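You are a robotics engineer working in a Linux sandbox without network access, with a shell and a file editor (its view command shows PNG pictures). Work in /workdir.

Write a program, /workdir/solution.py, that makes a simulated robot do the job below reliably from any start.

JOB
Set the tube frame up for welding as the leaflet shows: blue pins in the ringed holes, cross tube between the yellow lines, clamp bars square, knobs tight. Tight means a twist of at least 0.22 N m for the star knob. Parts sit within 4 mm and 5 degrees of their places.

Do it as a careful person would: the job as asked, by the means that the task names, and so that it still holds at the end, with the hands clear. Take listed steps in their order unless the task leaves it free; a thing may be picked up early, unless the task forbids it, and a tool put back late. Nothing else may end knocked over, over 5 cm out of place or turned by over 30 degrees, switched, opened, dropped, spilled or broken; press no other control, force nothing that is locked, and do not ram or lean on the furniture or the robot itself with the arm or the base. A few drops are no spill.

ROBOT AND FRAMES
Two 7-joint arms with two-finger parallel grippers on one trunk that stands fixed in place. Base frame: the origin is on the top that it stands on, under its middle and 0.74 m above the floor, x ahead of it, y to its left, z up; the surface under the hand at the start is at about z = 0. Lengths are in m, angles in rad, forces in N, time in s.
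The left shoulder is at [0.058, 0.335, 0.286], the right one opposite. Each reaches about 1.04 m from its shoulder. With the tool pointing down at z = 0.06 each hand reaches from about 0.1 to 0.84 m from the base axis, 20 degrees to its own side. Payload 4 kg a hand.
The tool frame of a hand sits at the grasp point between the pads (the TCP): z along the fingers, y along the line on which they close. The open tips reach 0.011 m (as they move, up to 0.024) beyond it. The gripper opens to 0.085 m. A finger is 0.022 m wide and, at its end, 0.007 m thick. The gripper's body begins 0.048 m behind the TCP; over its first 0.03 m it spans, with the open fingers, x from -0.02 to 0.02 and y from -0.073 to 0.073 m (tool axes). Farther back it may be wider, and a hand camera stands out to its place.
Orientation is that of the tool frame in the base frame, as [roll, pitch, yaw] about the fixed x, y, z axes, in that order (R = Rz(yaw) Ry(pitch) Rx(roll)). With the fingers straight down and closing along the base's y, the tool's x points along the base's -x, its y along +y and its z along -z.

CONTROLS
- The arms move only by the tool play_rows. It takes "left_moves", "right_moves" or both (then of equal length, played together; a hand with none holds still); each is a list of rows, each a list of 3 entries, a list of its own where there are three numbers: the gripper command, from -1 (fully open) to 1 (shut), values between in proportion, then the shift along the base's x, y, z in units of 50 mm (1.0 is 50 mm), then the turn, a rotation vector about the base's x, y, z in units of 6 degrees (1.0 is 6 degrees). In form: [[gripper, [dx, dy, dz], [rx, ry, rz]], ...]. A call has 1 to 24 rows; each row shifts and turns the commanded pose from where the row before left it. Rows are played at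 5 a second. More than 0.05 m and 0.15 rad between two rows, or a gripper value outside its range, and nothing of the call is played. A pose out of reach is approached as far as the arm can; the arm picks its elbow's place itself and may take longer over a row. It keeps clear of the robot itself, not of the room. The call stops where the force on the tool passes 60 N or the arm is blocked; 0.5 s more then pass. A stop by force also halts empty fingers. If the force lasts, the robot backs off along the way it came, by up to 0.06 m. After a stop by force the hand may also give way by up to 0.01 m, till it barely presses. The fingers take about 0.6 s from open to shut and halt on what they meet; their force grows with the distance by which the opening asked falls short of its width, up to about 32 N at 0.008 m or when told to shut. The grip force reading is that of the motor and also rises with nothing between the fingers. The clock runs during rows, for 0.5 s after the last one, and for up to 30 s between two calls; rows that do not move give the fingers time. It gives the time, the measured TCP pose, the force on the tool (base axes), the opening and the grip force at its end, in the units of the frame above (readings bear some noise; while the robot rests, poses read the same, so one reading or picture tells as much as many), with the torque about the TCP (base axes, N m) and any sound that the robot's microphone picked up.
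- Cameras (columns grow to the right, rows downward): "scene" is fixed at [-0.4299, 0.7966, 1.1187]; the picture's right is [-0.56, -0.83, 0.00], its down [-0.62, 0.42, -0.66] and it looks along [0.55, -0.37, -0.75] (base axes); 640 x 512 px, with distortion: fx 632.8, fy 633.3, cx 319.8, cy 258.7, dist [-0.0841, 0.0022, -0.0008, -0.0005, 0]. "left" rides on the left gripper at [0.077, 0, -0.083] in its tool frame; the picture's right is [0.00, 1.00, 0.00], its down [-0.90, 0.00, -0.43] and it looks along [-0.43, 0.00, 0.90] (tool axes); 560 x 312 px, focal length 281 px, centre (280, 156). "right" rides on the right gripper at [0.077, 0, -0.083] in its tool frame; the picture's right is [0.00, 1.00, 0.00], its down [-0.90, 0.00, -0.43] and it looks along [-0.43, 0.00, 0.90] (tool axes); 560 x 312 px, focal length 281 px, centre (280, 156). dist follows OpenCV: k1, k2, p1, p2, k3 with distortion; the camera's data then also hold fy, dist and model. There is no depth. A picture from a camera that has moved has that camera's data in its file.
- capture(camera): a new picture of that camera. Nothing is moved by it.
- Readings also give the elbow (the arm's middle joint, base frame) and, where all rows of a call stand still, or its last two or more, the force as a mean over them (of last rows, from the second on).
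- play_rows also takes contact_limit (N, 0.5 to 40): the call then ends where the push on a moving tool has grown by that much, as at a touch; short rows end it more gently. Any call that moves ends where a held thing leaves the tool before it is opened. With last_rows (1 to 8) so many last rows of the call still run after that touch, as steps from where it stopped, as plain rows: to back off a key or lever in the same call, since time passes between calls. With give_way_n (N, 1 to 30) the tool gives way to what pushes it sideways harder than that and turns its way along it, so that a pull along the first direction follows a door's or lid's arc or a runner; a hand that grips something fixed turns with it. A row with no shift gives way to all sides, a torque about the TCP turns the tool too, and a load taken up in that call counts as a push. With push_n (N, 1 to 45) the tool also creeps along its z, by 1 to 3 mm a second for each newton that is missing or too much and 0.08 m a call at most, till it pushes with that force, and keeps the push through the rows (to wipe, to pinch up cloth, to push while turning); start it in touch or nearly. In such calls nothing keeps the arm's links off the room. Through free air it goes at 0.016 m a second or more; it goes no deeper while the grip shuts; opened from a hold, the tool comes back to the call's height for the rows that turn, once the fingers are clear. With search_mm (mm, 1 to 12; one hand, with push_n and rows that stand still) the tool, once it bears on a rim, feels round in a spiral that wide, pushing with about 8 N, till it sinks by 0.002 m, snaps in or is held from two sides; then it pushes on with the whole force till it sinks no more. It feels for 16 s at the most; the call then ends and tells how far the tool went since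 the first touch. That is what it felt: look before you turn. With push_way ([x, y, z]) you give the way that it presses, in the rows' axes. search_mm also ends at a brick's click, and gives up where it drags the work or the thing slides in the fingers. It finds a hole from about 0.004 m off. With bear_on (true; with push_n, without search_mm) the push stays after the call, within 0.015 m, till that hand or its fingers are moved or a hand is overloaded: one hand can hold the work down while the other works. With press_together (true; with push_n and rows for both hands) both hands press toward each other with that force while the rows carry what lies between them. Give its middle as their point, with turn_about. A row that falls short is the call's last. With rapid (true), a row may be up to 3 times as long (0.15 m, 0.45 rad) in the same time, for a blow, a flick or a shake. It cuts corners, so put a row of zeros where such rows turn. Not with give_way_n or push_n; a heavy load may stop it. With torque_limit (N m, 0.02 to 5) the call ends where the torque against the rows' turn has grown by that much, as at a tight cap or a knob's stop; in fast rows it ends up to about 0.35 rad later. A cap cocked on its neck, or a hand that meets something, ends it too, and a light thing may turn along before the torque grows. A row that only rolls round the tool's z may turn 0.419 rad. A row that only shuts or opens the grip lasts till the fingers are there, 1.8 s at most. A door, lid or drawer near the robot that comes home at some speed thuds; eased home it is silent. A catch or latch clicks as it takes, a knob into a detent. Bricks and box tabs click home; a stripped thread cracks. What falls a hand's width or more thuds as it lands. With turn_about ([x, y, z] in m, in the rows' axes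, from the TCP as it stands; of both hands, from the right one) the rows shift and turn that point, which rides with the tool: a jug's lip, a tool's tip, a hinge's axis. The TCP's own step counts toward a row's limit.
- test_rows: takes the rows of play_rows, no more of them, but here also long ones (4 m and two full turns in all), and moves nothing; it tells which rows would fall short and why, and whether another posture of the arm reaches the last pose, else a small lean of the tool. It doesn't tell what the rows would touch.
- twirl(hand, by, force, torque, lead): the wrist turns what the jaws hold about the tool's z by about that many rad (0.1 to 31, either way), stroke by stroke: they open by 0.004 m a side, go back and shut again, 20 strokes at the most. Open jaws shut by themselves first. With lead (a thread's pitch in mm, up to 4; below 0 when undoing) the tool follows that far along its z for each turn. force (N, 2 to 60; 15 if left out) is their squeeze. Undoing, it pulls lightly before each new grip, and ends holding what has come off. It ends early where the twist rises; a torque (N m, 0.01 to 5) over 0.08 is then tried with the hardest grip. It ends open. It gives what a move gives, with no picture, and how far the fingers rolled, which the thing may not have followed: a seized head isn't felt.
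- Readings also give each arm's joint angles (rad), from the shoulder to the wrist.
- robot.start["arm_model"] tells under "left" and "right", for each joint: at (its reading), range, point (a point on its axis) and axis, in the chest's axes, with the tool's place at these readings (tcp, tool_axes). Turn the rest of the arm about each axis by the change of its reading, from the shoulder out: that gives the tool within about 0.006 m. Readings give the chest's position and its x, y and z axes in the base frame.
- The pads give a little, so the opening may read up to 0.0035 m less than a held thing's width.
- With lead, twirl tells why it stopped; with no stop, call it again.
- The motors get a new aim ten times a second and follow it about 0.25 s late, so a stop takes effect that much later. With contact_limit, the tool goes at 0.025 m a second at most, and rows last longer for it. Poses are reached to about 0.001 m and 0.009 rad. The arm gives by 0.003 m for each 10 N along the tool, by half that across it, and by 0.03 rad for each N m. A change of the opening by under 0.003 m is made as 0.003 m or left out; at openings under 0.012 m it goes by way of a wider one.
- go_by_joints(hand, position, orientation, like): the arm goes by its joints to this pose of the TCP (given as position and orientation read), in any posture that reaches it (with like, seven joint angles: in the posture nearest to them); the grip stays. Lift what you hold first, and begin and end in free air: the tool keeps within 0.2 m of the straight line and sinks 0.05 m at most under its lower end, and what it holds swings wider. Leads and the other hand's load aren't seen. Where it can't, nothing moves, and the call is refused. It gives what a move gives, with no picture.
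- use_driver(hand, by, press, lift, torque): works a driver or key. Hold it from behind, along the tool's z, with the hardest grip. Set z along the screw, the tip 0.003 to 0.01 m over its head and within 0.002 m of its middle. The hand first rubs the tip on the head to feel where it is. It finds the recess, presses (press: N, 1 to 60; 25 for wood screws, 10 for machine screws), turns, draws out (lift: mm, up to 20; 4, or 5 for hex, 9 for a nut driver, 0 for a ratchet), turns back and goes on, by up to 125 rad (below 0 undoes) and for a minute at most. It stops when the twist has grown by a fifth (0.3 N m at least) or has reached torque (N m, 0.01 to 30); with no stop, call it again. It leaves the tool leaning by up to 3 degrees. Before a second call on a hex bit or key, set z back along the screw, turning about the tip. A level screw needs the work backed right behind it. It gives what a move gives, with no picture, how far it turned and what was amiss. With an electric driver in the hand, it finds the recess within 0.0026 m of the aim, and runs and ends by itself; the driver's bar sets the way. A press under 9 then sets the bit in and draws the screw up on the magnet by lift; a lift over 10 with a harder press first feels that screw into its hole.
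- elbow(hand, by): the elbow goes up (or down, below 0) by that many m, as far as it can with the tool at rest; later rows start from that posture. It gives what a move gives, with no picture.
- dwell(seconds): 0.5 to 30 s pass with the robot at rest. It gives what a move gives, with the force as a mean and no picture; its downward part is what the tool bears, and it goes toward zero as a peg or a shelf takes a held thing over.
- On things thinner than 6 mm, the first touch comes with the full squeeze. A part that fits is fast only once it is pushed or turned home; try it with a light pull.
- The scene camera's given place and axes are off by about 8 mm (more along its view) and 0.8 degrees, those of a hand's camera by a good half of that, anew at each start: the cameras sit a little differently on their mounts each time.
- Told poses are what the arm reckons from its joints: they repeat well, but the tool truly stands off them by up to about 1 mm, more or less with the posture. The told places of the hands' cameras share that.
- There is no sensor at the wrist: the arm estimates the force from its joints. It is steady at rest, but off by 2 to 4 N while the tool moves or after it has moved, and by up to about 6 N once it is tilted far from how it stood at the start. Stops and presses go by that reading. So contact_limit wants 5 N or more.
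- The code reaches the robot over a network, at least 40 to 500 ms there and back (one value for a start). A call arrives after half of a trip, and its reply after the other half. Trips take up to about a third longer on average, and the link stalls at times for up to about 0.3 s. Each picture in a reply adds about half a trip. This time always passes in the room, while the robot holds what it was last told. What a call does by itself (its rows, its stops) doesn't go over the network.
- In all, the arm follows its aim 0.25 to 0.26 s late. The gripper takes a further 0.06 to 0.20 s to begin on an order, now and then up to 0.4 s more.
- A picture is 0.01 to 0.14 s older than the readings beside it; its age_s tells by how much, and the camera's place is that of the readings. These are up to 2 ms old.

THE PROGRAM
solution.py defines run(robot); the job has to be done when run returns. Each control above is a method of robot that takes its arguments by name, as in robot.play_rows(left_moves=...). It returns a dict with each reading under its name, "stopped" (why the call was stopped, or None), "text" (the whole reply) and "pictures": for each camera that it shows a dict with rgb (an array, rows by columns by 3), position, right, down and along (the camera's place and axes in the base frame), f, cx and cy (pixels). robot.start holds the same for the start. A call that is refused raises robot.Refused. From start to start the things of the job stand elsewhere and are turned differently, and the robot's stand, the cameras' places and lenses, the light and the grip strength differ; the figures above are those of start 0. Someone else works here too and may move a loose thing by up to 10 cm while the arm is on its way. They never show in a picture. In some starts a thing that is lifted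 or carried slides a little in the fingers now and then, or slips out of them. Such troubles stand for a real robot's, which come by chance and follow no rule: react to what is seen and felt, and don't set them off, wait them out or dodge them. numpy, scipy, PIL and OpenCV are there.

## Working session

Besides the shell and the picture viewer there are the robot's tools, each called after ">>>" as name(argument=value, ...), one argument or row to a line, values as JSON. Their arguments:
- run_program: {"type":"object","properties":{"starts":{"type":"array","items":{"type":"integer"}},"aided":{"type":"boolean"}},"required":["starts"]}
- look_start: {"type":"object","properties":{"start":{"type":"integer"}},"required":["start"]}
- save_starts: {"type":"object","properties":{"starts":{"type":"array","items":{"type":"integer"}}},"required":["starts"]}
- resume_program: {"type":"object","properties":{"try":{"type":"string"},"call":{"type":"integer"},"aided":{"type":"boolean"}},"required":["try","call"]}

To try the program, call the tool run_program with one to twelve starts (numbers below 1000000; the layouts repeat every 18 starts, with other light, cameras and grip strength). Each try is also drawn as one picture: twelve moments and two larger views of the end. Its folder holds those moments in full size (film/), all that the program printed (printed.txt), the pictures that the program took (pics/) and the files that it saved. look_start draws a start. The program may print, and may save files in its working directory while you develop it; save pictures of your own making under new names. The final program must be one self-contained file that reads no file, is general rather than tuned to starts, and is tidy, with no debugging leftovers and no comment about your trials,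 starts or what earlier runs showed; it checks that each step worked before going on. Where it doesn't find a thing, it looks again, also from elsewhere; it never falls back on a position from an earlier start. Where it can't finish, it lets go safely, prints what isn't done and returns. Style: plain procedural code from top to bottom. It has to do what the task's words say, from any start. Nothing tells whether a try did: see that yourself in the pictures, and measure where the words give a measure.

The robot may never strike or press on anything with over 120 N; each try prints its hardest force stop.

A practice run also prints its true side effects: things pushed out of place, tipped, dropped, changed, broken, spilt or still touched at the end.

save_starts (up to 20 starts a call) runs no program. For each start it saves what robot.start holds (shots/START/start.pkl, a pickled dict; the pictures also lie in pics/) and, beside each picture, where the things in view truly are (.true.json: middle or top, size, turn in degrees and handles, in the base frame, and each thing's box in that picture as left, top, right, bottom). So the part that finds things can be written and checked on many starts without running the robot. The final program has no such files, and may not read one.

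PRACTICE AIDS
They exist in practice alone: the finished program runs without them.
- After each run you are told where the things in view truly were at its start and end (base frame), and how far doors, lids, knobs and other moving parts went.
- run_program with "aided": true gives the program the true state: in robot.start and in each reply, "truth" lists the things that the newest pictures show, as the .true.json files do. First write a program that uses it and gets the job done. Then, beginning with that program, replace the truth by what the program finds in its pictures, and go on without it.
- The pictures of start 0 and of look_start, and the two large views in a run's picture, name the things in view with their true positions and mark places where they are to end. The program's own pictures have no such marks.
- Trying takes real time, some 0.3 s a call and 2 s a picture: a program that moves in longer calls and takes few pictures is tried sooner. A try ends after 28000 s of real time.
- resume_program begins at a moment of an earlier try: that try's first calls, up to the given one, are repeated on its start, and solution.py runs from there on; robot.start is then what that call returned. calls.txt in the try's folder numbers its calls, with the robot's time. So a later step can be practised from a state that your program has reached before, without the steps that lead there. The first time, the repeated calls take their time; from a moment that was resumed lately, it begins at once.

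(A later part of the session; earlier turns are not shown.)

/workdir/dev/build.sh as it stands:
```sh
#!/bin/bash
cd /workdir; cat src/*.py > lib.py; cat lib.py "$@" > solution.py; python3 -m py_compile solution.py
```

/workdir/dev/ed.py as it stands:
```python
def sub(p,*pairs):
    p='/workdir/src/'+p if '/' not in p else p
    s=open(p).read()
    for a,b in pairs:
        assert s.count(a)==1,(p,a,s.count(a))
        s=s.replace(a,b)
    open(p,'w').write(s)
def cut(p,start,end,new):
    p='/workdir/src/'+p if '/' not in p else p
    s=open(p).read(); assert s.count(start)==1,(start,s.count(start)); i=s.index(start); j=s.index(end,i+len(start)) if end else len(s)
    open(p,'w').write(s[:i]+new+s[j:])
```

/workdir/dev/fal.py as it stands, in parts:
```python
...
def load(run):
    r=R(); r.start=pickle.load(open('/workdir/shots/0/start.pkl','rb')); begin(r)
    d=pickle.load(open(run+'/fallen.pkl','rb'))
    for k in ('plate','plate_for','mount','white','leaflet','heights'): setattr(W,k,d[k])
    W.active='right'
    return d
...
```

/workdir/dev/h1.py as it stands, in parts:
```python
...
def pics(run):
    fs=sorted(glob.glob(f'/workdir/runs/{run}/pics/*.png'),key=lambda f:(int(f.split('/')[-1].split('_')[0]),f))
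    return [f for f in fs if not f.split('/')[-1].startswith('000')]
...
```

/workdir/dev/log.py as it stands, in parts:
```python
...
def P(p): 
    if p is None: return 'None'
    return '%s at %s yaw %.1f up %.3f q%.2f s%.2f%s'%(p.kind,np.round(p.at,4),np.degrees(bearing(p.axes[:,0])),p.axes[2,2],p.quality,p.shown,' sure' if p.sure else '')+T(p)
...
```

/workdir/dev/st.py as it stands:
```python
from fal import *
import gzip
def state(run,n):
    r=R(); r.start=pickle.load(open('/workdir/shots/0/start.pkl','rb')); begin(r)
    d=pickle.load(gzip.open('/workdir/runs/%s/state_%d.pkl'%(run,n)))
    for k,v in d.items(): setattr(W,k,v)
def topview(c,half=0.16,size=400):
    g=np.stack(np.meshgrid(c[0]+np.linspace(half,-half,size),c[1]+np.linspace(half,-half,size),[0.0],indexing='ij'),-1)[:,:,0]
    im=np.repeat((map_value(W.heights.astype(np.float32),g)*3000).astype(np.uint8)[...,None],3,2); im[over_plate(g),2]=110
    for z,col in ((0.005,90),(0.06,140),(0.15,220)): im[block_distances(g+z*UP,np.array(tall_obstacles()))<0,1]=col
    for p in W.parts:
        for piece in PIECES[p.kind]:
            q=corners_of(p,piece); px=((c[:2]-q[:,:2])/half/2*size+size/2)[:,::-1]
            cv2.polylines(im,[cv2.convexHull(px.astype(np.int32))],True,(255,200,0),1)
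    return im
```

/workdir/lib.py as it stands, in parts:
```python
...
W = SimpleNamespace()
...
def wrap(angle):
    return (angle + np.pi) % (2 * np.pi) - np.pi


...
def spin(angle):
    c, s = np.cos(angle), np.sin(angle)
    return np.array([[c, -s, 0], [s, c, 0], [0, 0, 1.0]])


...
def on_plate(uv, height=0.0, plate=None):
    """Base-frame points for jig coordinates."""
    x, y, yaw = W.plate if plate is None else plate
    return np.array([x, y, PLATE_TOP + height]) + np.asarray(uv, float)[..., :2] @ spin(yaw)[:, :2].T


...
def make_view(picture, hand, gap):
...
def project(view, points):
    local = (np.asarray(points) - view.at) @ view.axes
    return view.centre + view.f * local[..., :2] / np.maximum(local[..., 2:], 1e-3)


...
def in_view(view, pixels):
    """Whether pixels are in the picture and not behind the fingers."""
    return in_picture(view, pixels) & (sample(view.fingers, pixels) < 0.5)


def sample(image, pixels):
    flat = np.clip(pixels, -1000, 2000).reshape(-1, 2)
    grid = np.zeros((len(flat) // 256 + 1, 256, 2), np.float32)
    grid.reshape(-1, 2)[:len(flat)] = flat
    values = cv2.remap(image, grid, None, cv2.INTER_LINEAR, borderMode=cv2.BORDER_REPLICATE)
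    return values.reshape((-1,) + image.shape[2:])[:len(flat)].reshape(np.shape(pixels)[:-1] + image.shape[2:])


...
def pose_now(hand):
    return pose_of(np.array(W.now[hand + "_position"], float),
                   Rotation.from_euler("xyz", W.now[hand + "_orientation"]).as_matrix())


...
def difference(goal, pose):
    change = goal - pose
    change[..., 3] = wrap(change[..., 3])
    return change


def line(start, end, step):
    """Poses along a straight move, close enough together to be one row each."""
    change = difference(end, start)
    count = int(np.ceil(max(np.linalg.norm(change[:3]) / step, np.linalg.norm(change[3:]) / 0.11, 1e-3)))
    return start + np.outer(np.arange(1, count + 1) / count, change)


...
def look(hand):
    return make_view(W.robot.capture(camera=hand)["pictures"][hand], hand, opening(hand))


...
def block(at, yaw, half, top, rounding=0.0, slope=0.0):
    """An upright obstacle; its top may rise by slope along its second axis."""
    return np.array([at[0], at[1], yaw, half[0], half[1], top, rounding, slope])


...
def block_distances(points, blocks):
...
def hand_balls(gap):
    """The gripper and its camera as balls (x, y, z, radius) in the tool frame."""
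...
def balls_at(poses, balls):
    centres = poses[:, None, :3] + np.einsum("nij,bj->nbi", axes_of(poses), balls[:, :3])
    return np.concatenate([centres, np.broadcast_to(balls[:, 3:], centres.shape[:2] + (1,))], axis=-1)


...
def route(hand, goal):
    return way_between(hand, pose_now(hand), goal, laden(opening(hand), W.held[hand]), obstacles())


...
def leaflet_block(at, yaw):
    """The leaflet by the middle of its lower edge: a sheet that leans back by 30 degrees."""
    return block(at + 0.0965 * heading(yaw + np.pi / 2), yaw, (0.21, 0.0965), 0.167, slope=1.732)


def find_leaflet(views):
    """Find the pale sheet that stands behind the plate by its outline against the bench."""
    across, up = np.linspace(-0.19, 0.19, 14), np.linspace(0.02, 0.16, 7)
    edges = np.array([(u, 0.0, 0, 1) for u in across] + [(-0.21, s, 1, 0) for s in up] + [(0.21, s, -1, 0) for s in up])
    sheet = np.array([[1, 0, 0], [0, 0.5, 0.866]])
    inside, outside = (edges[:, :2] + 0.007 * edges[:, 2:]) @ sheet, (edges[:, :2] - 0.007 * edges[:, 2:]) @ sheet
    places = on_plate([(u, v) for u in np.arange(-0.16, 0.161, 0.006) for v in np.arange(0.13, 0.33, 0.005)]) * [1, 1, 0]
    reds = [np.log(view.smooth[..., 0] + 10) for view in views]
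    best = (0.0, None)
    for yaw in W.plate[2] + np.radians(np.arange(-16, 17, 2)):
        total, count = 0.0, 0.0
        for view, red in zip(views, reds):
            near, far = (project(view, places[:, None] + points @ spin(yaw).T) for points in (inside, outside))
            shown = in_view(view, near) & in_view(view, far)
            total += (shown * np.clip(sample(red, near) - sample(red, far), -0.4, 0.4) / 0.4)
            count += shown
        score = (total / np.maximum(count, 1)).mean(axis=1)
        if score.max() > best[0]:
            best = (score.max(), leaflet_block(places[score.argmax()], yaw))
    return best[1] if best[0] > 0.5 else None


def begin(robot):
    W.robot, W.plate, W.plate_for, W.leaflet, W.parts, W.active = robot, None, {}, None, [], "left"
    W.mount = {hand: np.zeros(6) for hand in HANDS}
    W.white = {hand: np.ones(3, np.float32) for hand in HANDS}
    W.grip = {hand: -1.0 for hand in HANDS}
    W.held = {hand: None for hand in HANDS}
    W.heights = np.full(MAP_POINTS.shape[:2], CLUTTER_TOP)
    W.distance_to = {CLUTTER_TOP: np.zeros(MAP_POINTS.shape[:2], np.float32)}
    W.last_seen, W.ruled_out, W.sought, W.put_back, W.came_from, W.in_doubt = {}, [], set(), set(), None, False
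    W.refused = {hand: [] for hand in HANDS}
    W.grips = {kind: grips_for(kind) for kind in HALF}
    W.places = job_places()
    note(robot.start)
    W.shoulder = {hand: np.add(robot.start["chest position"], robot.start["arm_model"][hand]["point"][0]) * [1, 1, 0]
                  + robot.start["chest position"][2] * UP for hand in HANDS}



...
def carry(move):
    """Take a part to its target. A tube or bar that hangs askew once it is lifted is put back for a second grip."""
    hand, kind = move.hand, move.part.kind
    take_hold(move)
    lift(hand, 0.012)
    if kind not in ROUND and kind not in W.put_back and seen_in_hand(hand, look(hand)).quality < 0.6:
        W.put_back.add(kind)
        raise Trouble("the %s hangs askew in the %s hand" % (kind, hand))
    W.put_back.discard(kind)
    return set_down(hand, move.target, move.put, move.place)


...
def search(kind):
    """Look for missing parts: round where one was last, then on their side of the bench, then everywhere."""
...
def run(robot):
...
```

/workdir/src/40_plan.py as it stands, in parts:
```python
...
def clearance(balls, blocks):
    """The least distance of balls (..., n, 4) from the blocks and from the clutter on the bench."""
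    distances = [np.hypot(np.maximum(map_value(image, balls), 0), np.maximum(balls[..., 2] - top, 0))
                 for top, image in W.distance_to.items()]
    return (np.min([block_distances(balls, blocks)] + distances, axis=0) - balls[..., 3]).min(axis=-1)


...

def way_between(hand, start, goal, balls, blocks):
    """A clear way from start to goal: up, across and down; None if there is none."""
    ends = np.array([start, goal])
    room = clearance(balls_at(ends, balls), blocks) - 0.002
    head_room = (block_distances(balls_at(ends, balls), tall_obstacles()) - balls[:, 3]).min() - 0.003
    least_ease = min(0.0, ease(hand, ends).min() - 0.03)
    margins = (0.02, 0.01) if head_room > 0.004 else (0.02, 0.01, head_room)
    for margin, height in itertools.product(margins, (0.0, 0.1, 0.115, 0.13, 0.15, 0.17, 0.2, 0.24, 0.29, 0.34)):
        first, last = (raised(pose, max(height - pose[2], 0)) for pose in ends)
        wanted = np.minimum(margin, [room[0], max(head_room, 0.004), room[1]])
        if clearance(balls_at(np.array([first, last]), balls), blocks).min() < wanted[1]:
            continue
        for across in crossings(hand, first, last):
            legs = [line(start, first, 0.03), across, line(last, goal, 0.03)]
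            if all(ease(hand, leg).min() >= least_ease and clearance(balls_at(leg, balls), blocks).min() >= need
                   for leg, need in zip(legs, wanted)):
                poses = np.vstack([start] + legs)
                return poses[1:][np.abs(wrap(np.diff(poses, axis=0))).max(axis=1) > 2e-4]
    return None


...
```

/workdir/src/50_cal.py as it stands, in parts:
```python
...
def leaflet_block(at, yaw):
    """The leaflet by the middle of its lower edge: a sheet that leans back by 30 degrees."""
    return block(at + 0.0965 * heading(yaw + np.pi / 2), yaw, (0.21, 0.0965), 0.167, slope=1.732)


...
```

```bash
cd /workdir && grep -n "^\[2[3-6][0-9] \|Trouble\|survey leaf" runs/044_start101/printed.txt | cut -c1-200 | head -24; echo; grep -n "^\[2[5-9][0-9] \|^\[3[0-5][0-9] \|Trouble\|survey leaf" runs/044_start94/printed.txt | cut -c1-200 | head -40
```

```text
5:[86 116s p22] survey leaflet [ 0.6263  0.2293 -1.4881  0.21    0.0965  0.167   0.      1.732 ]
59:[239 323s p41]   again long tube at [0.2616 0.6357 0.01  ] yaw 11.2 up 1.000 q1.00 s1.00 sure | err [-1.4 -0.3 -0. ] mm tilt 0 yaw -169.0
60:[239 323s p41] DROP shift long tube -0.107 grip at -0.103
61:[245 331s p41]   picked gap 0.0198 held [-0.0003  0.      0.0192]
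62:[247 333s p42]   lifted q0.62 s0.30 long tube at [0.1559 0.614  0.0807] yaw 11.4 up 1.000 q0.00 s0.00 | err [-106.1  -22.     0.7] mm tilt 1 yaw -169.0
63:[249 333s p42]    NUDGED leaflet [0.627, 0.237, 0.133] [0.633, 0.234, 0.133] play_rows [0.4192, 0.1605, 0.1356] [0.3656, -0.6457, 0.3499]
64:[251 340s p43]   in hand [-0.1  0.2 -0.4] turn [0.  0.1 0.1]  long tube at [0.4183 0.1645 0.1168] yaw -82.8 up 1.000 q0.00 s0.00 | err [-13.7 107.5  -2.2] mm tilt 1 yaw 97.0
65:[255 347s p43]   lowered [0.9 0.2 0.5 5.3 6.7 0.4] [0.2, 0.9, 3.4]
66:[256 348s p43]   slid [-1.1 -0.4  0.5 -3.7 -4.3  1.4] [-1.8, 0.8, 6.1]
67:[269 368s p46]   check BAD [0.3 0.4 0.5 3.7] long tube at [0.4177 0.1629 0.0465] yaw -83.2 up 1.000 q0.37 s0.98 | err [-13.3 106.9   0.5] mm tilt 0 yaw 97.0
68:[269 368s p46] examine long tube at [0.4177 0.1629 0.0465] yaw -83.2 up 1.000 q0.37 s0.98 | err [-13.3 106.9   0.5] mm tilt 0 yaw 97.0
108:Trouble: the short tube hangs askew in the left hand.
135:Trouble: the fingers met something beside the short tube.
151:Trouble: the cross tube hangs askew in the left hand.
169:Trouble: the clamp bar hangs askew in the right hand.

10:[111 183s p23] survey leaflet [ 0.5883 -0.0836 -2.5725  0.21    0.0965  0.167   0.      1.732 ]
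30:Trouble: the pin slipped out of the left hand.
60:[253 382s p41]   picked gap 0.0248 held [0.0005 0.     0.0189]
61:[257 387s p42]   in hand [-0.1 -0.   0.2] turn [ 0. -0.  0.]  pin at [0.2201 0.1405 0.1163] yaw 122.7 up 1.000 q0.00 s0.00 | err [ 0.1 -0.5  0.3] mm tilt 0 yaw 162.0
62:[264 398s p42]   lowered [ 0.4 -0.3 -0.2  3.6 -2.6  0.4] [-0.7, -0.6, 5.2]
63:[267 401s p43]   check OK [0.1 0.2 0.  0. ] pin at [0.2211 0.1412 0.047 ] yaw -148.3 up 1.000 q1.00 s1.00 sure | err [-0.9  0.2 -0. ] mm tilt 0 yaw 161.0
64:[267 401s p43] MOVE pin [0.15 0.  ] left cost 0.86 pick [ 0.3656 -0.1657  0.0514  0.3927  0.2    -0.    ] put [0.2308 0.027  0.0654 0.9599 0.2    0.    ] play 0.016 direct cpu 0.1
65:[270 403s p43]    NUDGED leaflet [0.583, -0.082, 0.133] [0.586, -0.088, 0.133] play_rows [0.3658, -0.1661, 0.1203] [0.3662, -0.645, 0.3504]
66:Trouble: the pin is no longer where it was.
67:[271 408s p44] recover left [ 0.3658 -0.1661  0.1203  0.3906  0.204  -0.0006] 0.0408
68:[272 409s p44] examine pin at [ 0.3629 -0.1768  0.0258] yaw 123.4 up 0.990 q0.88 s0.68 | err [-14.5   1.2   4.9] mm tilt 90 yaw -140.0
69:[282 424s p46]    -> pin at [ 0.3723 -0.1733  0.0125] yaw -49.6 up -0.000 q1.00 s1.00 sure | err [-0.5 -0.4 -0.5] mm tilt 90 yaw -140.0
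70:[282 424s p46] MOVE pin [0.15 0.  ] left cost 5.42 pick [ 0.3689 -0.1868  0.0268  0.7048  0.3927 -0.    ] put [ 0.257   0.2918  0.0268 -2.5744  0.3927  0.    ] play 0.016 DETOUR cpu 2.2
71:[286 431s p47]   again pin at [ 0.3719 -0.1731  0.0125] yaw -24.5 up -0.000 q1.00 s1.00 sure | err [-1.  -0.3 -0.5] mm tilt 90 yaw -140.0
72:[293 441s p47]   picked gap 0.0381 held [-0.0045  0.008   0.0179]
73:[300 455s p48]   in hand [0.8 0.  2. ] turn [-0.   0.1  0. ]  pin at [0.2526 0.2787 0.0795] yaw -147.5 up 0.005 q0.00 s0.00 | err [1.3 0.4 1.5] mm tilt 90 yaw 33.0
74:[304 461s p48]   lowered [ 0.3  0.4  0.7 -2.2  0.5  3.7] [2.6, -2.4, 1.3]
75:[306 464s p48] examine pin at [0.252  0.2793 0.0132] yaw -147.6 up 0.003 q0.00 s0.00 | err [-1.3 -0.9  0.2] mm tilt 90 yaw 33.0
76:[315 478s p50]    -> pin at [0.2535 0.28   0.0125] yaw 122.7 up -0.000 q1.00 s1.00 sure | err [ 0.2 -0.3 -0.5] mm tilt 90 yaw 33.0
77:[315 478s p50] MOVE pin [0.15 0.  ] right cost 1.56 pick [ 0.2629  0.2653  0.0283 -1.0009 -0.7708  0.    ] put [ 0.2491  0.0323  0.0644 -2.9652  0.8     0.    ] play 0.016 direct cpu 0.2
78:[321 486s p50]    NUDGED leaflet [0.586, -0.088, 0.133] [0.587, -0.087, 0.133] play_rows [0.2593, 0.7217, 0.3495] [0.3766, -0.0632, 0.3108]
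79:[324 496s p51]   again pin at [0.2538 0.2798 0.0125] yaw 117.4 up -0.000 q1.00 s1.00 sure | err [ 0.4 -0.5 -0.5] mm tilt 90 yaw 33.0
80:[328 502s p51]   picked gap 0.0248 held [0.0009 0.     0.0236]
81:[335 514s p52]   in hand [0. 0. 0.] turn [0. 0. 0.] NOT SEEN pin at [0.2335 0.0293 0.117 ] yaw -169.9 up 1.000 q0.00 s0.00 | err [0.5 0.3 0. ] mm tilt 1 yaw -77.0
82:[342 524s p52]   lowered [ 0.7  0.3  0.5  7.4  7.  -6.6] [-4.4, -3.4, 6.5]
83:[345 527s p53]   check OK [0.5 0.4 0.1 0. ] pin at [0.2328 0.0296 0.0469] yaw -148.5 up 1.000 q1.00 s1.00 sure | err [-0.2 -0.4 -0.1] mm tilt 0 yaw -78.0
84:[345 527s p53] MOVE long tube (0, 0.0775) left cost 0.41 pick [ 0.7281  0.3352  0.0278  2.1676 -0.      0.    ] put [ 0.3798  0.0315  0.0638 -2.5744 -0.      0.    ] play 0.016 direct cpu 0.0
85:[352 541s p53]   plainly right [-0.77, 0.304, 0.042, 1.353, -0.007, 1.484, -0.586]
86:[358 549s p54]   again long tube at [0.7419 0.3144 0.01  ] yaw 124.2 up 1.000 q1.00 s1.00 sure | err [-0.1 -1.6 -0. ] mm tilt 0 yaw -56.0
87:[358 549s p54] DROP shift long tube 0.086 grip at 0.111
90:Trouble: the long tube hangs askew in the left hand.
130:Trouble: the short tube hangs askew in the left hand.
156:Trouble: the cross tube hangs askew in the left hand.
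177:Trouble: the clamp bar hangs askew in the right hand.
```

```bash
cd /workdir/dev && cat > l1.py <<'E'
from st import *
def study(run,n,hand,goal,gap,true):
    state(run,n); W.now[hand+'_finger_gap']=gap
    way=route(hand,np.array(goal)); way=np.vstack([pose_now(hand),way])
    fine=np.vstack([line(a,b,0.003) for a,b in zip(way[:-1],way[1:])])
    tb=block(true[:2],np.radians(true[2]),(0.21,0.0965),0.167,slope=1.732)
    B=hand_balls(gap); P=balls_at(fine,B)
    for name,blk in (('est',W.leaflet),('true',tb)):
        d=block_distances(P,blk[None])-B[:,3]; i,j=np.unravel_index(d.argmin(),d.shape)
        print(run,name,'min %.4f'%d.min(),'at',i,'/',len(fine),np.round(fine[i],3),'ball',np.round(B[j],3),'in leaflet frame',np.round((P[i,j,:3]-[*true[:2],0])@spin(np.radians(true[2])),3))
    print(np.round(way,3))
    print(np.round(d.min(axis=1)[::6]*1000))
study('044_start94',267,'left',[0.3656,-0.1657,0.1214,0.3927,0.2,0],0.041,(0.583,-0.082,-148))
study('042_start98',557,'left',[0.4045,-0.2284,0.1007,0.0313,0.2,0],0.059,(0.595,-0.057,-134))
E
python3 l1.py; grep "^2[67][0-9] " ../runs/044_start94/joints.txt | cut -c1-120; python3 -c "
import json,glob
for f in glob.glob('/workdir/shots/8/pics/*scene*.true.json'):
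    d=json.load(open(f)); print([t for t in (d if isinstance(d,list) else d.get('things',d)) if 'leaf' in str(t)])"
```

```text
044_start94 est min 0.0056 at 117 / 124 [ 0.362 -0.149  0.122  0.445  0.2   -0.   ] ball [-0.008 -0.024  0.018  0.004] in leaflet frame [ 0.215 -0.035  0.105]
044_start94 true min 0.0002 at 116 / 124 [ 0.361 -0.146  0.122  0.454  0.2   -0.   ] ball [-0.008 -0.024  0.018  0.004] in leaflet frame [ 0.214 -0.038  0.105]
[[ 0.223  0.138  0.133  2.14   0.196 -0.001]
 [ 0.227  0.135  0.133  2.052  0.196 -0.001]
 [ 0.231  0.132  0.132  1.965  0.196 -0.001]
 [ 0.236  0.128  0.132  1.878  0.197 -0.001]
 [ 0.241  0.123  0.131  1.79   0.197 -0.   ]
 [ 0.247  0.117  0.13   1.703  0.197 -0.   ]
 [ 0.253  0.11   0.13   1.616  0.197 -0.   ]
 [ 0.26   0.1    0.129  1.524  0.197 -0.   ]
 [ 0.267  0.089  0.129  1.436  0.198 -0.   ]
 [ 0.275  0.077  0.128  1.349  0.198 -0.   ]
 [ 0.283  0.063  0.127  1.266  0.198 -0.   ]
 [ 0.291  0.047  0.127  1.179  0.198 -0.   ]
 [ 0.3    0.03   0.126  1.091  0.198 -0.   ]
 [ 0.309  0.01   0.126  1.004  0.199 -0.   ]
 [ 0.318 -0.011  0.125  0.917  0.199 -0.   ]
 [ 0.327 -0.034  0.124  0.829  0.199 -0.   ]
 [ 0.336 -0.058  0.124  0.742  0.199 -0.   ]
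 [ 0.344 -0.084  0.123  0.655  0.199 -0.   ]
 [ 0.352 -0.11   0.123  0.567  0.2   -0.   ]
 [ 0.359 -0.138  0.122  0.48   0.2   -0.   ]
 [ 0.366 -0.166  0.121  0.393  0.2    0.   ]]
[288. 275. 262. 250. 238. 226. 214. 203. 188. 167. 146. 125. 106.  88.  72.  57.  43.  29.  17.   3.   4.]
042_start98 est min 0.0089 at 138 / 174 [ 0.405 -0.157  0.133  0.196  0.185 -0.002] ball [-0.008 -0.034  0.015  0.004] in leaflet frame [ 0.215 -0.034  0.12 ]
042_start98 true min 0.0036 at 138 / 174 [ 0.405 -0.157  0.133  0.196  0.185 -0.002] ball [-0.008 -0.034  0.015  0.004] in leaflet frame [ 0.215 -0.034  0.12 ]
[[ 0.428  0.189  0.168  2.032  0.017 -0.025]
 [ 0.415  0.182  0.166  1.942  0.025 -0.023]
 [ 0.403  0.176  0.165  1.852  0.033 -0.022]
 [ 0.393  0.171  0.163  1.767  0.041 -0.021]
 [ 0.383  0.165  0.161  1.677  0.049 -0.02 ]
 [ 0.375  0.16   0.16   1.592  0.057 -0.019]
 [ 0.368  0.153  0.158  1.502  0.065 -0.018]
 [ 0.363  0.147  0.156  1.417  0.073 -0.017]
 [ 0.359  0.138  0.155  1.326  0.082 -0.016]
 [ 0.357  0.129  0.153  1.241  0.089 -0.015]
 [ 0.357  0.117  0.151  1.151  0.098 -0.014]
 [ 0.359  0.104  0.15   1.066  0.105 -0.013]
 [ 0.362  0.089  0.148  0.976  0.114 -0.012]
 [ 0.366  0.071  0.146  0.891  0.121 -0.011]
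 [ 0.371  0.05   0.145  0.801  0.13  -0.009]
 [ 0.377  0.028  0.143  0.716  0.137 -0.008]
 [ 0.383  0.002  0.141  0.626  0.146 -0.007]
 [ 0.389 -0.025  0.14   0.541  0.153 -0.006]
 [ 0.394 -0.055  0.138  0.456  0.161 -0.005]
 [ 0.399 -0.084  0.137  0.376  0.168 -0.004]
 [ 0.402 -0.111  0.135  0.306  0.175 -0.003]
 [ 0.404 -0.142  0.134  0.231  0.182 -0.002]
 [ 0.405 -0.172  0.132  0.161  0.188 -0.002]
 [ 0.406 -0.2    0.131  0.096  0.194 -0.001]
 [ 0.405 -0.228  0.13   0.031  0.2    0.   ]
 [ 0.404 -0.228  0.101  0.031  0.2    0.   ]]
[230. 239. 250. 262. 272. 279. 265. 246. 228. 209. 190. 172. 154. 136. 119. 103.  88.  73.  59.  46.  35.  24.  13.   4.  14.  26.  14.  11.  11.]
260 play_rows 391 L [1.136, 0.421, 0.314, 2.264, -0.147, 0.677, 0.297] [0.223, 0.1371, 0.0877] R [-0.363, 0.333, 0.637, 
261 play_rows 392 L [1.138, 0.424, 0.314, 2.26, -0.143, 0.684, 0.293] [0.2225, 0.1382, 0.0874] R [-0.363, 0.333, 0.637, 
262 play_rows 393 L [1.134, 0.419, 0.316, 2.264, -0.148, 0.679, 0.293] [0.223, 0.1376, 0.0882] R [-0.363, 0.333, 0.637, 
263 play_rows 396 L [1.112, 0.485, 0.288, 2.278, -0.171, 0.606, 0.316] [0.2233, 0.1376, 0.0656] R [-0.363, 0.333, 0.637,
264 play_rows 398 L [1.107, 0.482, 0.286, 2.283, -0.178, 0.597, 0.318] [0.2234, 0.1377, 0.0656] R [-0.363, 0.333, 0.637,
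265 play_rows 399 L [1.107, 0.482, 0.284, 2.285, -0.176, 0.595, 0.318] [0.2234, 0.1377, 0.0656] R [-0.363, 0.333, 0.637,
266 play_rows 401 L [1.155, 0.298, 0.328, 2.211, -0.084, 0.841, 0.23] [0.2227, 0.138, 0.1334] R [-0.363, 0.333, 0.637, 1
268 play_rows 403 L [1.155, 0.3, 0.328, 2.211, -0.084, 0.841, 0.23] [0.2227, 0.1381, 0.1331] R [-0.363, 0.333, 0.637, 1.
270 play_rows 408 L [1.094, 0.805, -0.058, 1.283, 0.283, 1.065, 1.477] [0.3658, -0.1661, 0.1203] R [-0.363, 0.333, 0.637
272 play_rows 409 L [1.089, 0.78, -0.065, 1.26, 0.281, 1.108, 1.487] [0.3662, -0.1657, 0.141] R [-0.363, 0.333, 0.637, 1
274 play_rows 413 L [1.152, 0.681, 0.087, 1.503, -0.077, 0.953, 0.684] [0.295, -0.1396, 0.1224] R [-0.363, 0.333, 0.637,
276 play_rows 416 L [1.325, 0.651, 0.367, 1.702, -0.276, 0.648, -0.056] [0.3237, -0.1361, 0.1047] R [-0.365, 0.333, 0.63
279 play_rows 420 L [1.073, 0.665, -0.009, 1.485, -0.038, 0.963, 0.951] [0.2993, -0.1443, 0.135] R [-0.365, 0.333, 0.637
[{'name': 'leaflet', 'centre': [0.595, -0.057, 0.133], 'size': [0.42, 0.193, 0.265], 'yaw': -135.0, 'tilt': 0, 'foot_top_z': [0.0, 0.265], 'box': [266, 69, 448, 210]}]
```

```bash
cd /workdir/dev && cat > l2.py <<'E'
import json,glob,re,numpy as np
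T={}
for n in range(18):
    for f in glob.glob(f'/workdir/shots/{n}/pics/*.true.json'):
        d=json.load(open(f))
        for t in (d if isinstance(d,list) else d.get('things',d)):
            if t['name']=='leaflet': T[n]=t
R={}
for f in sorted(glob.glob('/workdir/runs/0[2-4]*_start*/printed.txt')):
    m=re.search(r'survey leaflet \[(.*?)\]',open(f).read()); n=int(f.split('start')[1].split('/')[0])%18
    if m and n in T:
        e=np.array(m.group(1).split(),float); t=T[n]; y=np.radians(t['yaw']); d=e[:2]-t['centre'][:2]
        R.setdefault(n,[]).append((1000*(d@[np.cos(y),np.sin(y)]),1000*(d@[-np.sin(y),np.cos(y)]),np.degrees((e[2]-y+np.pi)%(2*np.pi)-np.pi)))
for n in sorted(R): a=np.array(R[n]); print(n,T[n]['size'],len(a),np.round(a.mean(0),1),np.round(a.min(0),1),np.round(a.max(0),1))
E
python3 l2.py; cat n10.py | head -40
```

```text
2 [0.42, 0.193, 0.265] 6 [-1.6  3.4  1.6] [-1.7  3.2  1.6] [-1.3  3.5  1.7]
4 [0.42, 0.193, 0.265] 6 [-1.7  1.4  0.2] [-3.6 -1.4 -1.5] [5.6 4.2 0.6]
6 [0.42, 0.193, 0.265] 4 [-2.4 -1.  -0.7] [-3.1 -1.7 -0.7] [-1.9 -0.6 -0.6]
7 [0.42, 0.193, 0.265] 4 [-0.5  5.7  0.1] [-0.9  5.4  0.1] [-0.   5.9  0.2]
8 [0.42, 0.193, 0.265] 4 [-4.3  3.   1.3] [-4.6  1.9  1.3] [-4.   3.4  1.5]
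9 [0.42, 0.193, 0.265] 3 [-2.3 -2.  -0.8] [-2.5 -2.6 -0.8] [-2.1 -1.8 -0.8]
10 [0.42, 0.193, 0.265] 3 [ 1.7  0.4 -0.6] [-1.8 -1.6 -2. ] [4.  3.9 0.1]
# every part of every layout: is there a move (with jitter)?
from n3 import *
import re
def job(run):
    S=sorted(int(f.split('_')[-1][:-4]) for f in glob.glob(f'/workdir/runs/{run}/state_*.pkl')); seen=set(); out=[]; rng=np.random.default_rng(0)
    for n in S[::-1]:
        state(run,n); k=next((k for k,p in enumerate(W.places) if p.part is None),None)
        if k is None or k in seen or k<4: continue
        pl=W.places[k]; parts=[p for p in L.loose(pl.kind) if not L.in_some_place(p)]
        if not parts: continue
        seen.add(k); ats=[p.at.copy() for p in parts]; lf=W.leaflet.copy(); r=''
        for i in range(4):
            for p,a in zip(parts,ats): p.at=a+rng.normal(size=3)*[.0015,.0015,0]
            W.leaflet=lf+np.append(rng.normal(size=2)*.003,np.zeros(6)); W.refused={h:[] for h in L.HANDS}
            m=L.choose_move(parts,pl); r+='X' if m is None else 'd' if m.place is None else '.' if m.cost<1 else str(int(m.cost))
        if r!='....': out.append((k,pl.kind,r))
    return run,int(run[9:])%18,len(seen),out
if __name__=='__main__':
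    by={}
    for d in sorted(glob.glob('/workdir/runs/0*')):
        r=d.split('/')[-1]
        if r[:3] in ('025','026','031','035','017','016') and len(glob.glob(d+'/state_*'))>17 and 'DROP' not in open(d+'/printed.txt').read(): by[int(r[9:])%18]=r
    by[4]='025_start76'; print(sorted(by))
    for r in Pool(2).imap(job,[by[k] for k in sorted(by)]): print(*r,flush=True)
```

```bash
cd /workdir/dev && cp ../lib.py /tmp/lib_old.py && python3 - <<'E'
from ed import *
cut('50_cal.py','def find_leaflet(views):','def begin(robot):','''def leaflet_scores(views, places, yaw, band):
    """For places of the leaflet's lower edge: how much paler it is just inside the outline than just outside."""
    across, up = np.linspace(-0.19, 0.19, 14), np.linspace(0.02, 0.16, 7)
    edges = np.array([(u, 0.0, 0, 1) for u in across] + [(-0.21, s, 1, 0) for s in up] + [(0.21, s, -1, 0) for s in up])
    sheet = np.array([[1, 0, 0], [0, 0.5, 0.866]]) @ spin(yaw).T
    total, count = 0.0, 0.0
    for view in views:
        inside, outside = (project(view, places[:, None] + (edges[:, :2] + by * edges[:, 2:]) @ sheet) for by in (band, -band))
        shown, red = in_view(view, inside) & in_view(view, outside), np.log(view.smooth[..., 0] + 10)
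        total += shown * np.clip(sample(red, inside) - sample(red, outside), -0.4, 0.4) / 0.4
        count += shown
    return (total / np.maximum(count, 1)).mean(axis=1)


def find_leaflet(views):
    """Find the pale sheet that stands behind the plate by its outline against the bench, roughly and then finely."""
    at, yaw = on_plate((0, 0.23)) * [1, 1, 0], W.plate[2]
    for band, along, back, turn in ((0.007, 0.16, 0.1, 0.28), (0.002, 0.012, 0.012, 0.05)):
        places = at + np.array([(u, v, 0) for u in np.arange(-along, along, 0.75 * band)
                                for v in np.arange(-back, back, 0.75 * band)]) @ spin(yaw).T
        yaws = yaw + np.arange(-turn, turn, 4.5 * band)
        scores = np.array([leaflet_scores(views, places, angle, band) for angle in yaws])
        if scores.max() < 70 * band:
            return None
        at, yaw = places[scores.max(axis=0).argmax()], yaws[scores.max(axis=1).argmax()]
    return leaflet_block(at, yaw)


''')
sub('65_move.py',("look(hand)).quality < 0.6:","look(hand)).quality < 0.5:"))
E
./build.sh; cat fal.py | head -20; sed -n 1,60p ../src/20_cam.py
```

```text
import sys; sys.path.insert(0,'/workdir'); sys.path.insert(0,'/workdir/dev')
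import pickle,glob,time
from lib import *
import lib
np.set_printoptions(precision=4,suppress=True,linewidth=170)
KIND={'stop pin':'pin','long mitred tube':'long tube','short mitred tube':'short tube','cross tube':'cross tube','clamp bar':'clamp bar','star knob':'knob'}
class R: pass
def load(run):
    r=R(); r.start=pickle.load(open('/workdir/shots/0/start.pkl','rb')); begin(r)
    d=pickle.load(open(run+'/fallen.pkl','rb'))
    for k in ('plate','plate_for','mount','white','leaflet','heights'): setattr(W,k,d[k])
    W.active='right'
    return d
def view(j):
    j=dict(j); j['rgb']=cv2.imdecode(j['png'],1); return make_view(j,j['hand'],j['gap'])
RUNS=sorted(f[:-11] for f in glob.glob('/workdir/runs/*/fallen.pkl'))
def crop(v,at,parts=(),half=0.035,size=130):
    im=v.rgb[...,::-1].copy(); c=project(v,np.array(at)); h=half*v.f/np.linalg.norm(at-v.at); s=size/2/h
    M=np.array([[s,0,size/2-s*c[0]],[0,s,size/2-s*c[1]]]); im=cv2.warpAffine(im,M,(size,size),flags=cv2.INTER_CUBIC)
    for p in parts:

# ---------------------------------------------------------------- cameras

def make_view(picture, hand, gap):
    told = np.array([picture["right"], picture["down"], picture["along"]], float).T
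    view = SimpleNamespace(
        hand=hand, gap=gap, rgb=np.asarray(picture["rgb"]), told_at=np.array(picture["position"], float),
        told_axes=Rotation.from_matrix(told).as_matrix(), f=picture["f"],
        centre=np.array([picture["cx"], picture["cy"]], float))
    view.tool_axes = view.told_axes @ CAMERA_AXES.T
    view.tool_at = view.told_at - view.tool_axes @ CAMERA_AT
    return corrected(view)


def corrected(view):
    """Apply the camera's calibration, and work out the tones in which the parts stand out by about 1."""
    view.fingers = finger_mask(mounted(view, W.mount[view.hand]))
    view.smooth = cv2.GaussianBlur(view.rgb.astype(np.float32), (0, 0), 0.6) / W.white[view.hand]
    red, green, blue = np.moveaxis(view.smooth, -1, 0)
    view.tones = {"blue": (blue - green) / np.sqrt(blue + green + 10) / 2.8,
                  "red": (red - 2 * green + blue) / np.sqrt(red + green + 10) / 3.8,
                  "pale": np.sqrt(np.minimum(red, 1.15 * blue) + 5) / 2.6,
                  "dark": -np.sqrt(red + green + blue + 5 * np.abs(cv2.blur(green - red, (3, 3))) + 15) / 6.5}
    view.tones["black"], view.tones["any"] = view.tones["dark"], np.sqrt(view.smooth + 10) / 3.5
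    return view


def mounted(view, mount):
    """Correct the told camera place by the measured error of its mount."""
    view.at = view.told_at + view.told_axes @ mount[:3]
    view.axes = view.told_axes @ turned(mount[3:])
    return view


def project(view, points):
    local = (np.asarray(points) - view.at) @ view.axes
    return view.centre + view.f * local[..., :2] / np.maximum(local[..., 2:], 1e-3)


def back_project(view, pixels, z):
    flat = (np.asarray(pixels, float) - view.centre) / view.f
    rays = np.concatenate([flat, np.ones_like(flat[..., :1])], axis=-1) @ view.axes.T
    return view.at + rays * (z - view.at[2]) / np.minimum(rays[..., 2:], -1e-3)


def in_picture(view, pixels, margin=2):
    rows, columns = view.rgb.shape[:2]
    return ((pixels >= margin) & (pixels <= np.array([columns, rows]) - 1 - margin)).all(axis=-1)


def finger_mask(view):
    """1 where the hand's own fingers may be in the picture."""
    mask, tip, half = np.zeros(view.rgb.shape[:2], np.uint8), tip_length(view.gap), view.gap / 2
    stations = [(tip + 0.001, half, half + 0.009, 0.0125), (tip - 0.02, half, half + 0.013, 0.0125),
                (tip - 0.039, half, half + 0.026, 0.0145), (-0.035, half + 0.002, 0.072, 0.021), (-0.05, 0.01, 0.075, 0.021)]
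    for side, k in itertools.product((-1, 1), range(len(stations) - 1)):
        corners = np.array([(x * depth, side * y, z) for z, inner, outer, depth in stations[k:k + 2]
                            for x in (-1, 1) for y in (inner, outer)])
        pixels = project(view, view.tool_at + corners @ view.tool_axes.T)
        cv2.fillConvexPoly(mask, cv2.convexHull(np.round(pixels).astype(np.int32)), 1)
```

```bash
cd /workdir/dev && cat > l3.py <<'E'
from h1 import *
from multiprocessing import Pool
def job(run):
    txt=open(f'/workdir/runs/{run}/printed.txt').read()
    m=re.search(r'p(\d+)\] calibrated right',txt)
    sts=sorted(int(s.split('_')[-1][:-4]) for s in glob.glob(f'/workdir/runs/{run}/state_*.pkl'))
    if not m or not sts: return
    t=None
    for s in sts:
        t=[t for t in pickle.load(gzip.open(f'/workdir/runs/{run}/state_{s}.pkl')).get('truth',[]) if t['name']=='leaflet']
        if t: break
    if not t: return
    t=t[0]; state(run,sts[0]); W.plate=W.plate_for['right']; vs=[]
    for f in pics(run)[:int(m.group(1))]:
        j=json.load(open(f[:-4]+'.json')); j['rgb']=cv2.imread(f)[...,::-1].copy(); vs.append(make_view(j,'right',0.085))
    sc=[]; f0=lib.leaflet_scores
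    def g(v,p,y,b): o=f0(v,p,y,b); sc.append((b,o.max())); return o
    lib.leaflet_scores=g; t0=time.process_time(); e=lib.find_leaflet(vs); lib.leaflet_scores=f0
    y=np.radians(t['yaw'])
    def err(e):
        if e is None: return None
        d=e[:2]-t['centre'][:2]; return np.round((1000*(d@[np.cos(y),np.sin(y)]),1000*(d@[-np.sin(y),np.cos(y)]),np.degrees(wrap(e[2]-y))),1)
    return run,int(run[9:])%18,err(W.leaflet),err(e),[round(max(s for b,s in sc if b==B),2) for B in sorted({b for b,_ in sc})],'%.1fs'%(time.process_time()-t0)
runs=[d.split('/')[-1] for d in sorted(glob.glob('/workdir/runs/0*_start*')) if d.split('/')[-1][:3] in ('025','035','041','042')]
runs.sort(key=lambda r:int(r[9:])%18)
for r in Pool(2).imap(job,runs):
    if r: print(*r,flush=True)
E
python3 l3.py
```

```text
035_start90 0 [-3.7 -5.2 -0. ] [-0.8  1.5  0.9] [np.float64(0.68), np.float64(0.75)] 1.4s
041_start90 0 [-2.8 -4.9 -0.2] [-0.3  0.9  0.5] [np.float64(0.7), np.float64(0.75)] 1.4s
035_start91 1 [-4.3 -2.3 -0.3] [-0.4  1.1  0.3] [np.float64(0.75), np.float64(0.75)] 1.3s
025_start74 2 [-1.7  3.5  1.7] [2.2 3.3 0.7] [np.float64(0.74), np.float64(0.74)] 1.3s
035_start110 2 [-1.6  3.3  1.6] [1.4 2.6 0.4] [np.float64(0.74), np.float64(0.78)] 1.3s
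035_start74 2 [-1.5  3.5  1.6] [2.4 3.3 0.7] [np.float64(0.74), np.float64(0.74)] 1.3s
042_start110 2 [-1.5  3.3  1.6] [1.1 3.4 0.4] [np.float64(0.75), np.float64(0.75)] 1.4s
042_start74 2 [-1.3  3.5  1.6] [1.8 3.1 0.7] [np.float64(0.74), np.float64(0.73)] 1.3s
025_start75 3 [-2.3  1.7 -0.7] [-0.5  1.6  1. ] [np.float64(0.68), np.float64(0.75)] 1.3s
035_start111 3 [ 6.2 -4.1  1.4] [-0.8  0.6  1. ] [np.float64(0.69), np.float64(0.71)] 1.4s
042_start93 3 [-3.1  2.2 -0.6] [-1.3  2.1  1. ] [np.float64(0.67), np.float64(0.71)] 1.3s
025_start76 4 [ 5.5  3.6 -1.5] [-0.1  2.7 -0.3] [np.float64(0.68), np.float64(0.68)] 1.4s
035_start112 4 [-3.2 -1.4  0.6] [-1.2  2.7  0.8] [np.float64(0.74), np.float64(0.79)] 1.4s
041_start112 4 [-3.1 -1.3  0.6] [-1.1  2.8  0.8] [np.float64(0.74), np.float64(0.79)] 1.4s
042_start94 4 [-3.1  4.2  0.5] [1.3 4.8 0.2] [np.float64(0.68), np.float64(0.71)] 1.3s
025_start77 5 [-1.9  2.4 -0.7] [0.6 4.9 0.9] [np.float64(0.64), np.float64(0.68)] 1.3s
035_start113 5 [-0.   1.1  1.5] [-0.8  2.7  0.5] [np.float64(0.68), np.float64(0.68)] 1.3s
025_start78 6 [-2.7 -1.  -0.7] [0.7 2.2 0.4] [np.float64(0.72), np.float64(0.82)] 1.4s
035_start114 6 [-3.1 -1.7 -0.6] [-0.5  0.1  0.5] [np.float64(0.79), np.float64(0.82)] 1.3s
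042_start96 6 [-2.1 -0.6 -0.7] [ 0.6  2.6 -0.1] [np.float64(0.75), np.float64(0.82)] 1.4s
025_start79 7 [-0.   5.5  0.1] [ 1.   1.6 -0. ] [np.float64(0.7), np.float64(0.74)] 1.3s
035_start115 7 [-0.5  5.7  0.2] [0.4 1.5 0. ] [np.float64(0.72), np.float64(0.74)] 1.4s
042_start97 7 [-0.8  5.9  0.1] [ 0.   1.7 -0.1] [np.float64(0.71), np.float64(0.74)] 1.4s
025_start80 8 [-4.3  3.1  1.3] [-0.7  1.   0.1] [np.float64(0.82), np.float64(0.88)] 1.4s
035_start116 8 [-4.   3.4  1.3] [-0.4  2.7  0.1] [np.float64(0.78), np.float64(0.88)] 1.3s
041_start116 8 [-4.2  3.3  1.3] [-1.4  2.6  0.6] [np.float64(0.79), np.float64(0.88)] 1.3s
042_start98 8 [-4.7  1.9  1.5] [-0.7  0.1  0.5] [np.float64(0.84), np.float64(0.88)] 1.4s
025_start81 9 [-2.1 -2.6 -0.8] [0.8 0.9 0.1] [np.float64(0.74), np.float64(0.75)] 1.3s
035_start117 9 [-2.5 -1.7 -0.8] [0.5 1.  0.1] [np.float64(0.65), np.float64(0.71)] 1.3s
042_start99 9 [-2.3 -1.8 -0.8] [0.7 0.9 0.1] [np.float64(0.73), np.float64(0.75)] 1.3s
025_start82 10 [ 2.8  3.9 -2. ] [1.7 1.7 0. ] [np.float64(0.7), np.float64(0.75)] 1.3s
035_start100 10 [-1.8 -1.3  0. ] [-0.1  0.7 -0.5] [np.float64(0.67), np.float64(0.75)] 1.3s
025_start83 11 [ 0.8  2.8 -2.2] [ 3.3  3.5 -0.6] [np.float64(0.64), np.float64(0.64)] 1.3s
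041_start101 11 [ 7.7 -1.2  1.7] [1.7 1.  0.3] [np.float64(0.71), np.float64(0.75)] 1.3s
041_start102 12 [-0.2 -1.8  0.1] [0.1 0.6 1.2] [np.float64(0.67), np.float64(0.71)] 1.3s
041_start103 13 [-4.1 -0.7  2.2] [-0.7  1.2  0.5] [np.float64(0.69), np.float64(0.72)] 1.3s
042_start103 13 [-4.   4.3  2.2] [-1.1  0.9  0.3] [np.float64(0.7), np.float64(0.75)] 1.3s
041_start104 14 [3. 2. 2.] [ 1.2  2.5 -0.1] [np.float64(0.76), np.float64(0.78)] 1.3s
042_start104 14 [2.9 2.  2. ] [1.1 1.8 0.4] [np.float64(0.77), np.float64(0.81)] 1.3s
041_start105 15 [ 4.5 -1.   0.1] [0.3 1.4 0.4] [np.float64(0.73), np.float64(0.79)] 1.3s
041_start106 16 [-2.2  3.3 -1.1] [-0.1  1.3 -0.3] [np.float64(0.74), np.float64(0.85)] 1.3s
041_start107 17 [-2.1  2.6 -1.2] [0.2 1.3 0.4] [np.float64(0.69), np.float64(0.75)] 1.3s
```

```bash
cd /workdir/dev && python3 - <<'E'
from ed import *
sub('50_cal.py',("scores.max() < 70 * band","scores.max() < 0.5"),("at + 0.0965 * heading","at + 0.0945 * heading"))
sub('40_plan.py',("def way_between(",'''def with_halves(poses):
    """The poses of a way, and those midway between them."""
    return np.vstack([poses, poses[:-1] + difference(poses[1:], poses[:-1]) / 2])


def way_between('''),("clearance(balls_at(leg, balls), blocks).min() >= need","clearance(balls_at(with_halves(leg), balls), blocks).min() >= need"))
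E
./build.sh; head -12 n3.py; cp /tmp/lib_old.py ../lib_old.py; (time timeout 280 python3 n10.py lib_old) 2>&1 | cut -c1-220; (time timeout 280 python3 n10.py lib) 2>&1 | cut -c1-220
```

```text
# coverage of bar picks: layouts' bars, jittered and moved by up to 10 cm
import sys,importlib.util,json,glob,pickle,gzip,numpy as np
from multiprocessing import Pool
spec=importlib.util.spec_from_file_location('L',sys.argv[1]); L=importlib.util.module_from_spec(spec); spec.loader.exec_module(L)
W=L.W
class R: pass
def state(run,n):
    r=R(); r.start=pickle.load(open('/workdir/shots/0/start.pkl','rb')); L.begin(r)
    for k,v in pickle.load(gzip.open('/workdir/runs/%s/state_%d.pkl'%(run,n))).items(): setattr(W,k,v)
def first_bar_state(run):
    for n in sorted(int(f.split('_')[-1][:-4]) for f in glob.glob(f'/workdir/runs/{run}/state_*.pkl'))[::-1]:
        state(run,n)
Traceback (most recent call last):
  File "/workdir/dev/n10.py", line 2, in <module>
    from n3 import *
  File "/workdir/dev/n3.py", line 4, in <module>
    spec=importlib.util.spec_from_file_location('L',sys.argv[1]); L=importlib.util.module_from_spec(spec); spec.loader.exec_module(L)
                                                                    ~~~~~~~~~~~~~~~~~~~~~~~~~~~~~~~^^^^^^
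AttributeError: 'NoneType' object has no attribute 'loader'

real	0m0.088s
user	0m0.121s
sys	0m0.020s
Traceback (most recent call last):
  File "/workdir/dev/n10.py", line 2, in <module>
    from n3 import *
  File "/workdir/dev/n3.py", line 4, in <module>
    spec=importlib.util.spec_from_file_location('L',sys.argv[1]); L=importlib.util.module_from_spec(spec); spec.loader.exec_module(L)
                                                                    ~~~~~~~~~~~~~~~~~~~~~~~~~~~~~~~^^^^^^
AttributeError: 'NoneType' object has no attribute 'loader'

real	0m0.088s
user	0m0.140s
sys	0m0.004s
```

```bash
cd /workdir/dev && rm ../lib_old.py; (time timeout 280 python3 n10.py /tmp/lib_old.py) 2>&1 | cut -c1-220; (time timeout 280 python3 n10.py /workdir/lib.py) 2>&1 | cut -c1-220
```

```text
[0, 1, 2, 3, 4, 5, 6, 7, 8, 9, 10]
035_start90 0 11 [(6, 'long tube', '1111')]
016_start37 1 11 []
035_start74 2 11 [(12, 'clamp bar', '2112'), (10, 'cross tube', '1111'), (7, 'long tube', '1111')]
035_start111 3 11 [(8, 'short tube', '1..1')]
025_start76 4 11 [(13, 'knob', 'dddd')]
035_start113 5 11 []
035_start114 6 11 [(14, 'knob', '111d')]
035_start115 7 11 [(14, 'knob', '...1')]
035_start116 8 11 [(14, 'knob', 'dddd'), (12, 'clamp bar', '1111')]
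035_start117 9 11 []
035_start100 10 11 []

real	1m37.253s
user	2m40.733s
sys	0m28.948s
[0, 1, 2, 3, 4, 5, 6, 7, 8, 9, 10]
035_start90 0 11 [(6, 'long tube', '1111')]
016_start37 1 11 []
035_start74 2 11 [(12, 'clamp bar', '2112'), (10, 'cross tube', '1111'), (7, 'long tube', '1111')]
035_start111 3 11 [(8, 'short tube', '1..1')]
025_start76 4 11 [(13, 'knob', 'dddd')]
035_start113 5 11 []
035_start114 6 11 [(14, 'knob', '111d')]
035_start115 7 11 [(14, 'knob', '...1')]
035_start116 8 11 [(14, 'knob', 'dddd'), (12, 'clamp bar', '1111')]
035_start117 9 11 []
035_start100 10 11 []

real	1m38.448s
user	2m40.243s
sys	0m29.524s
```

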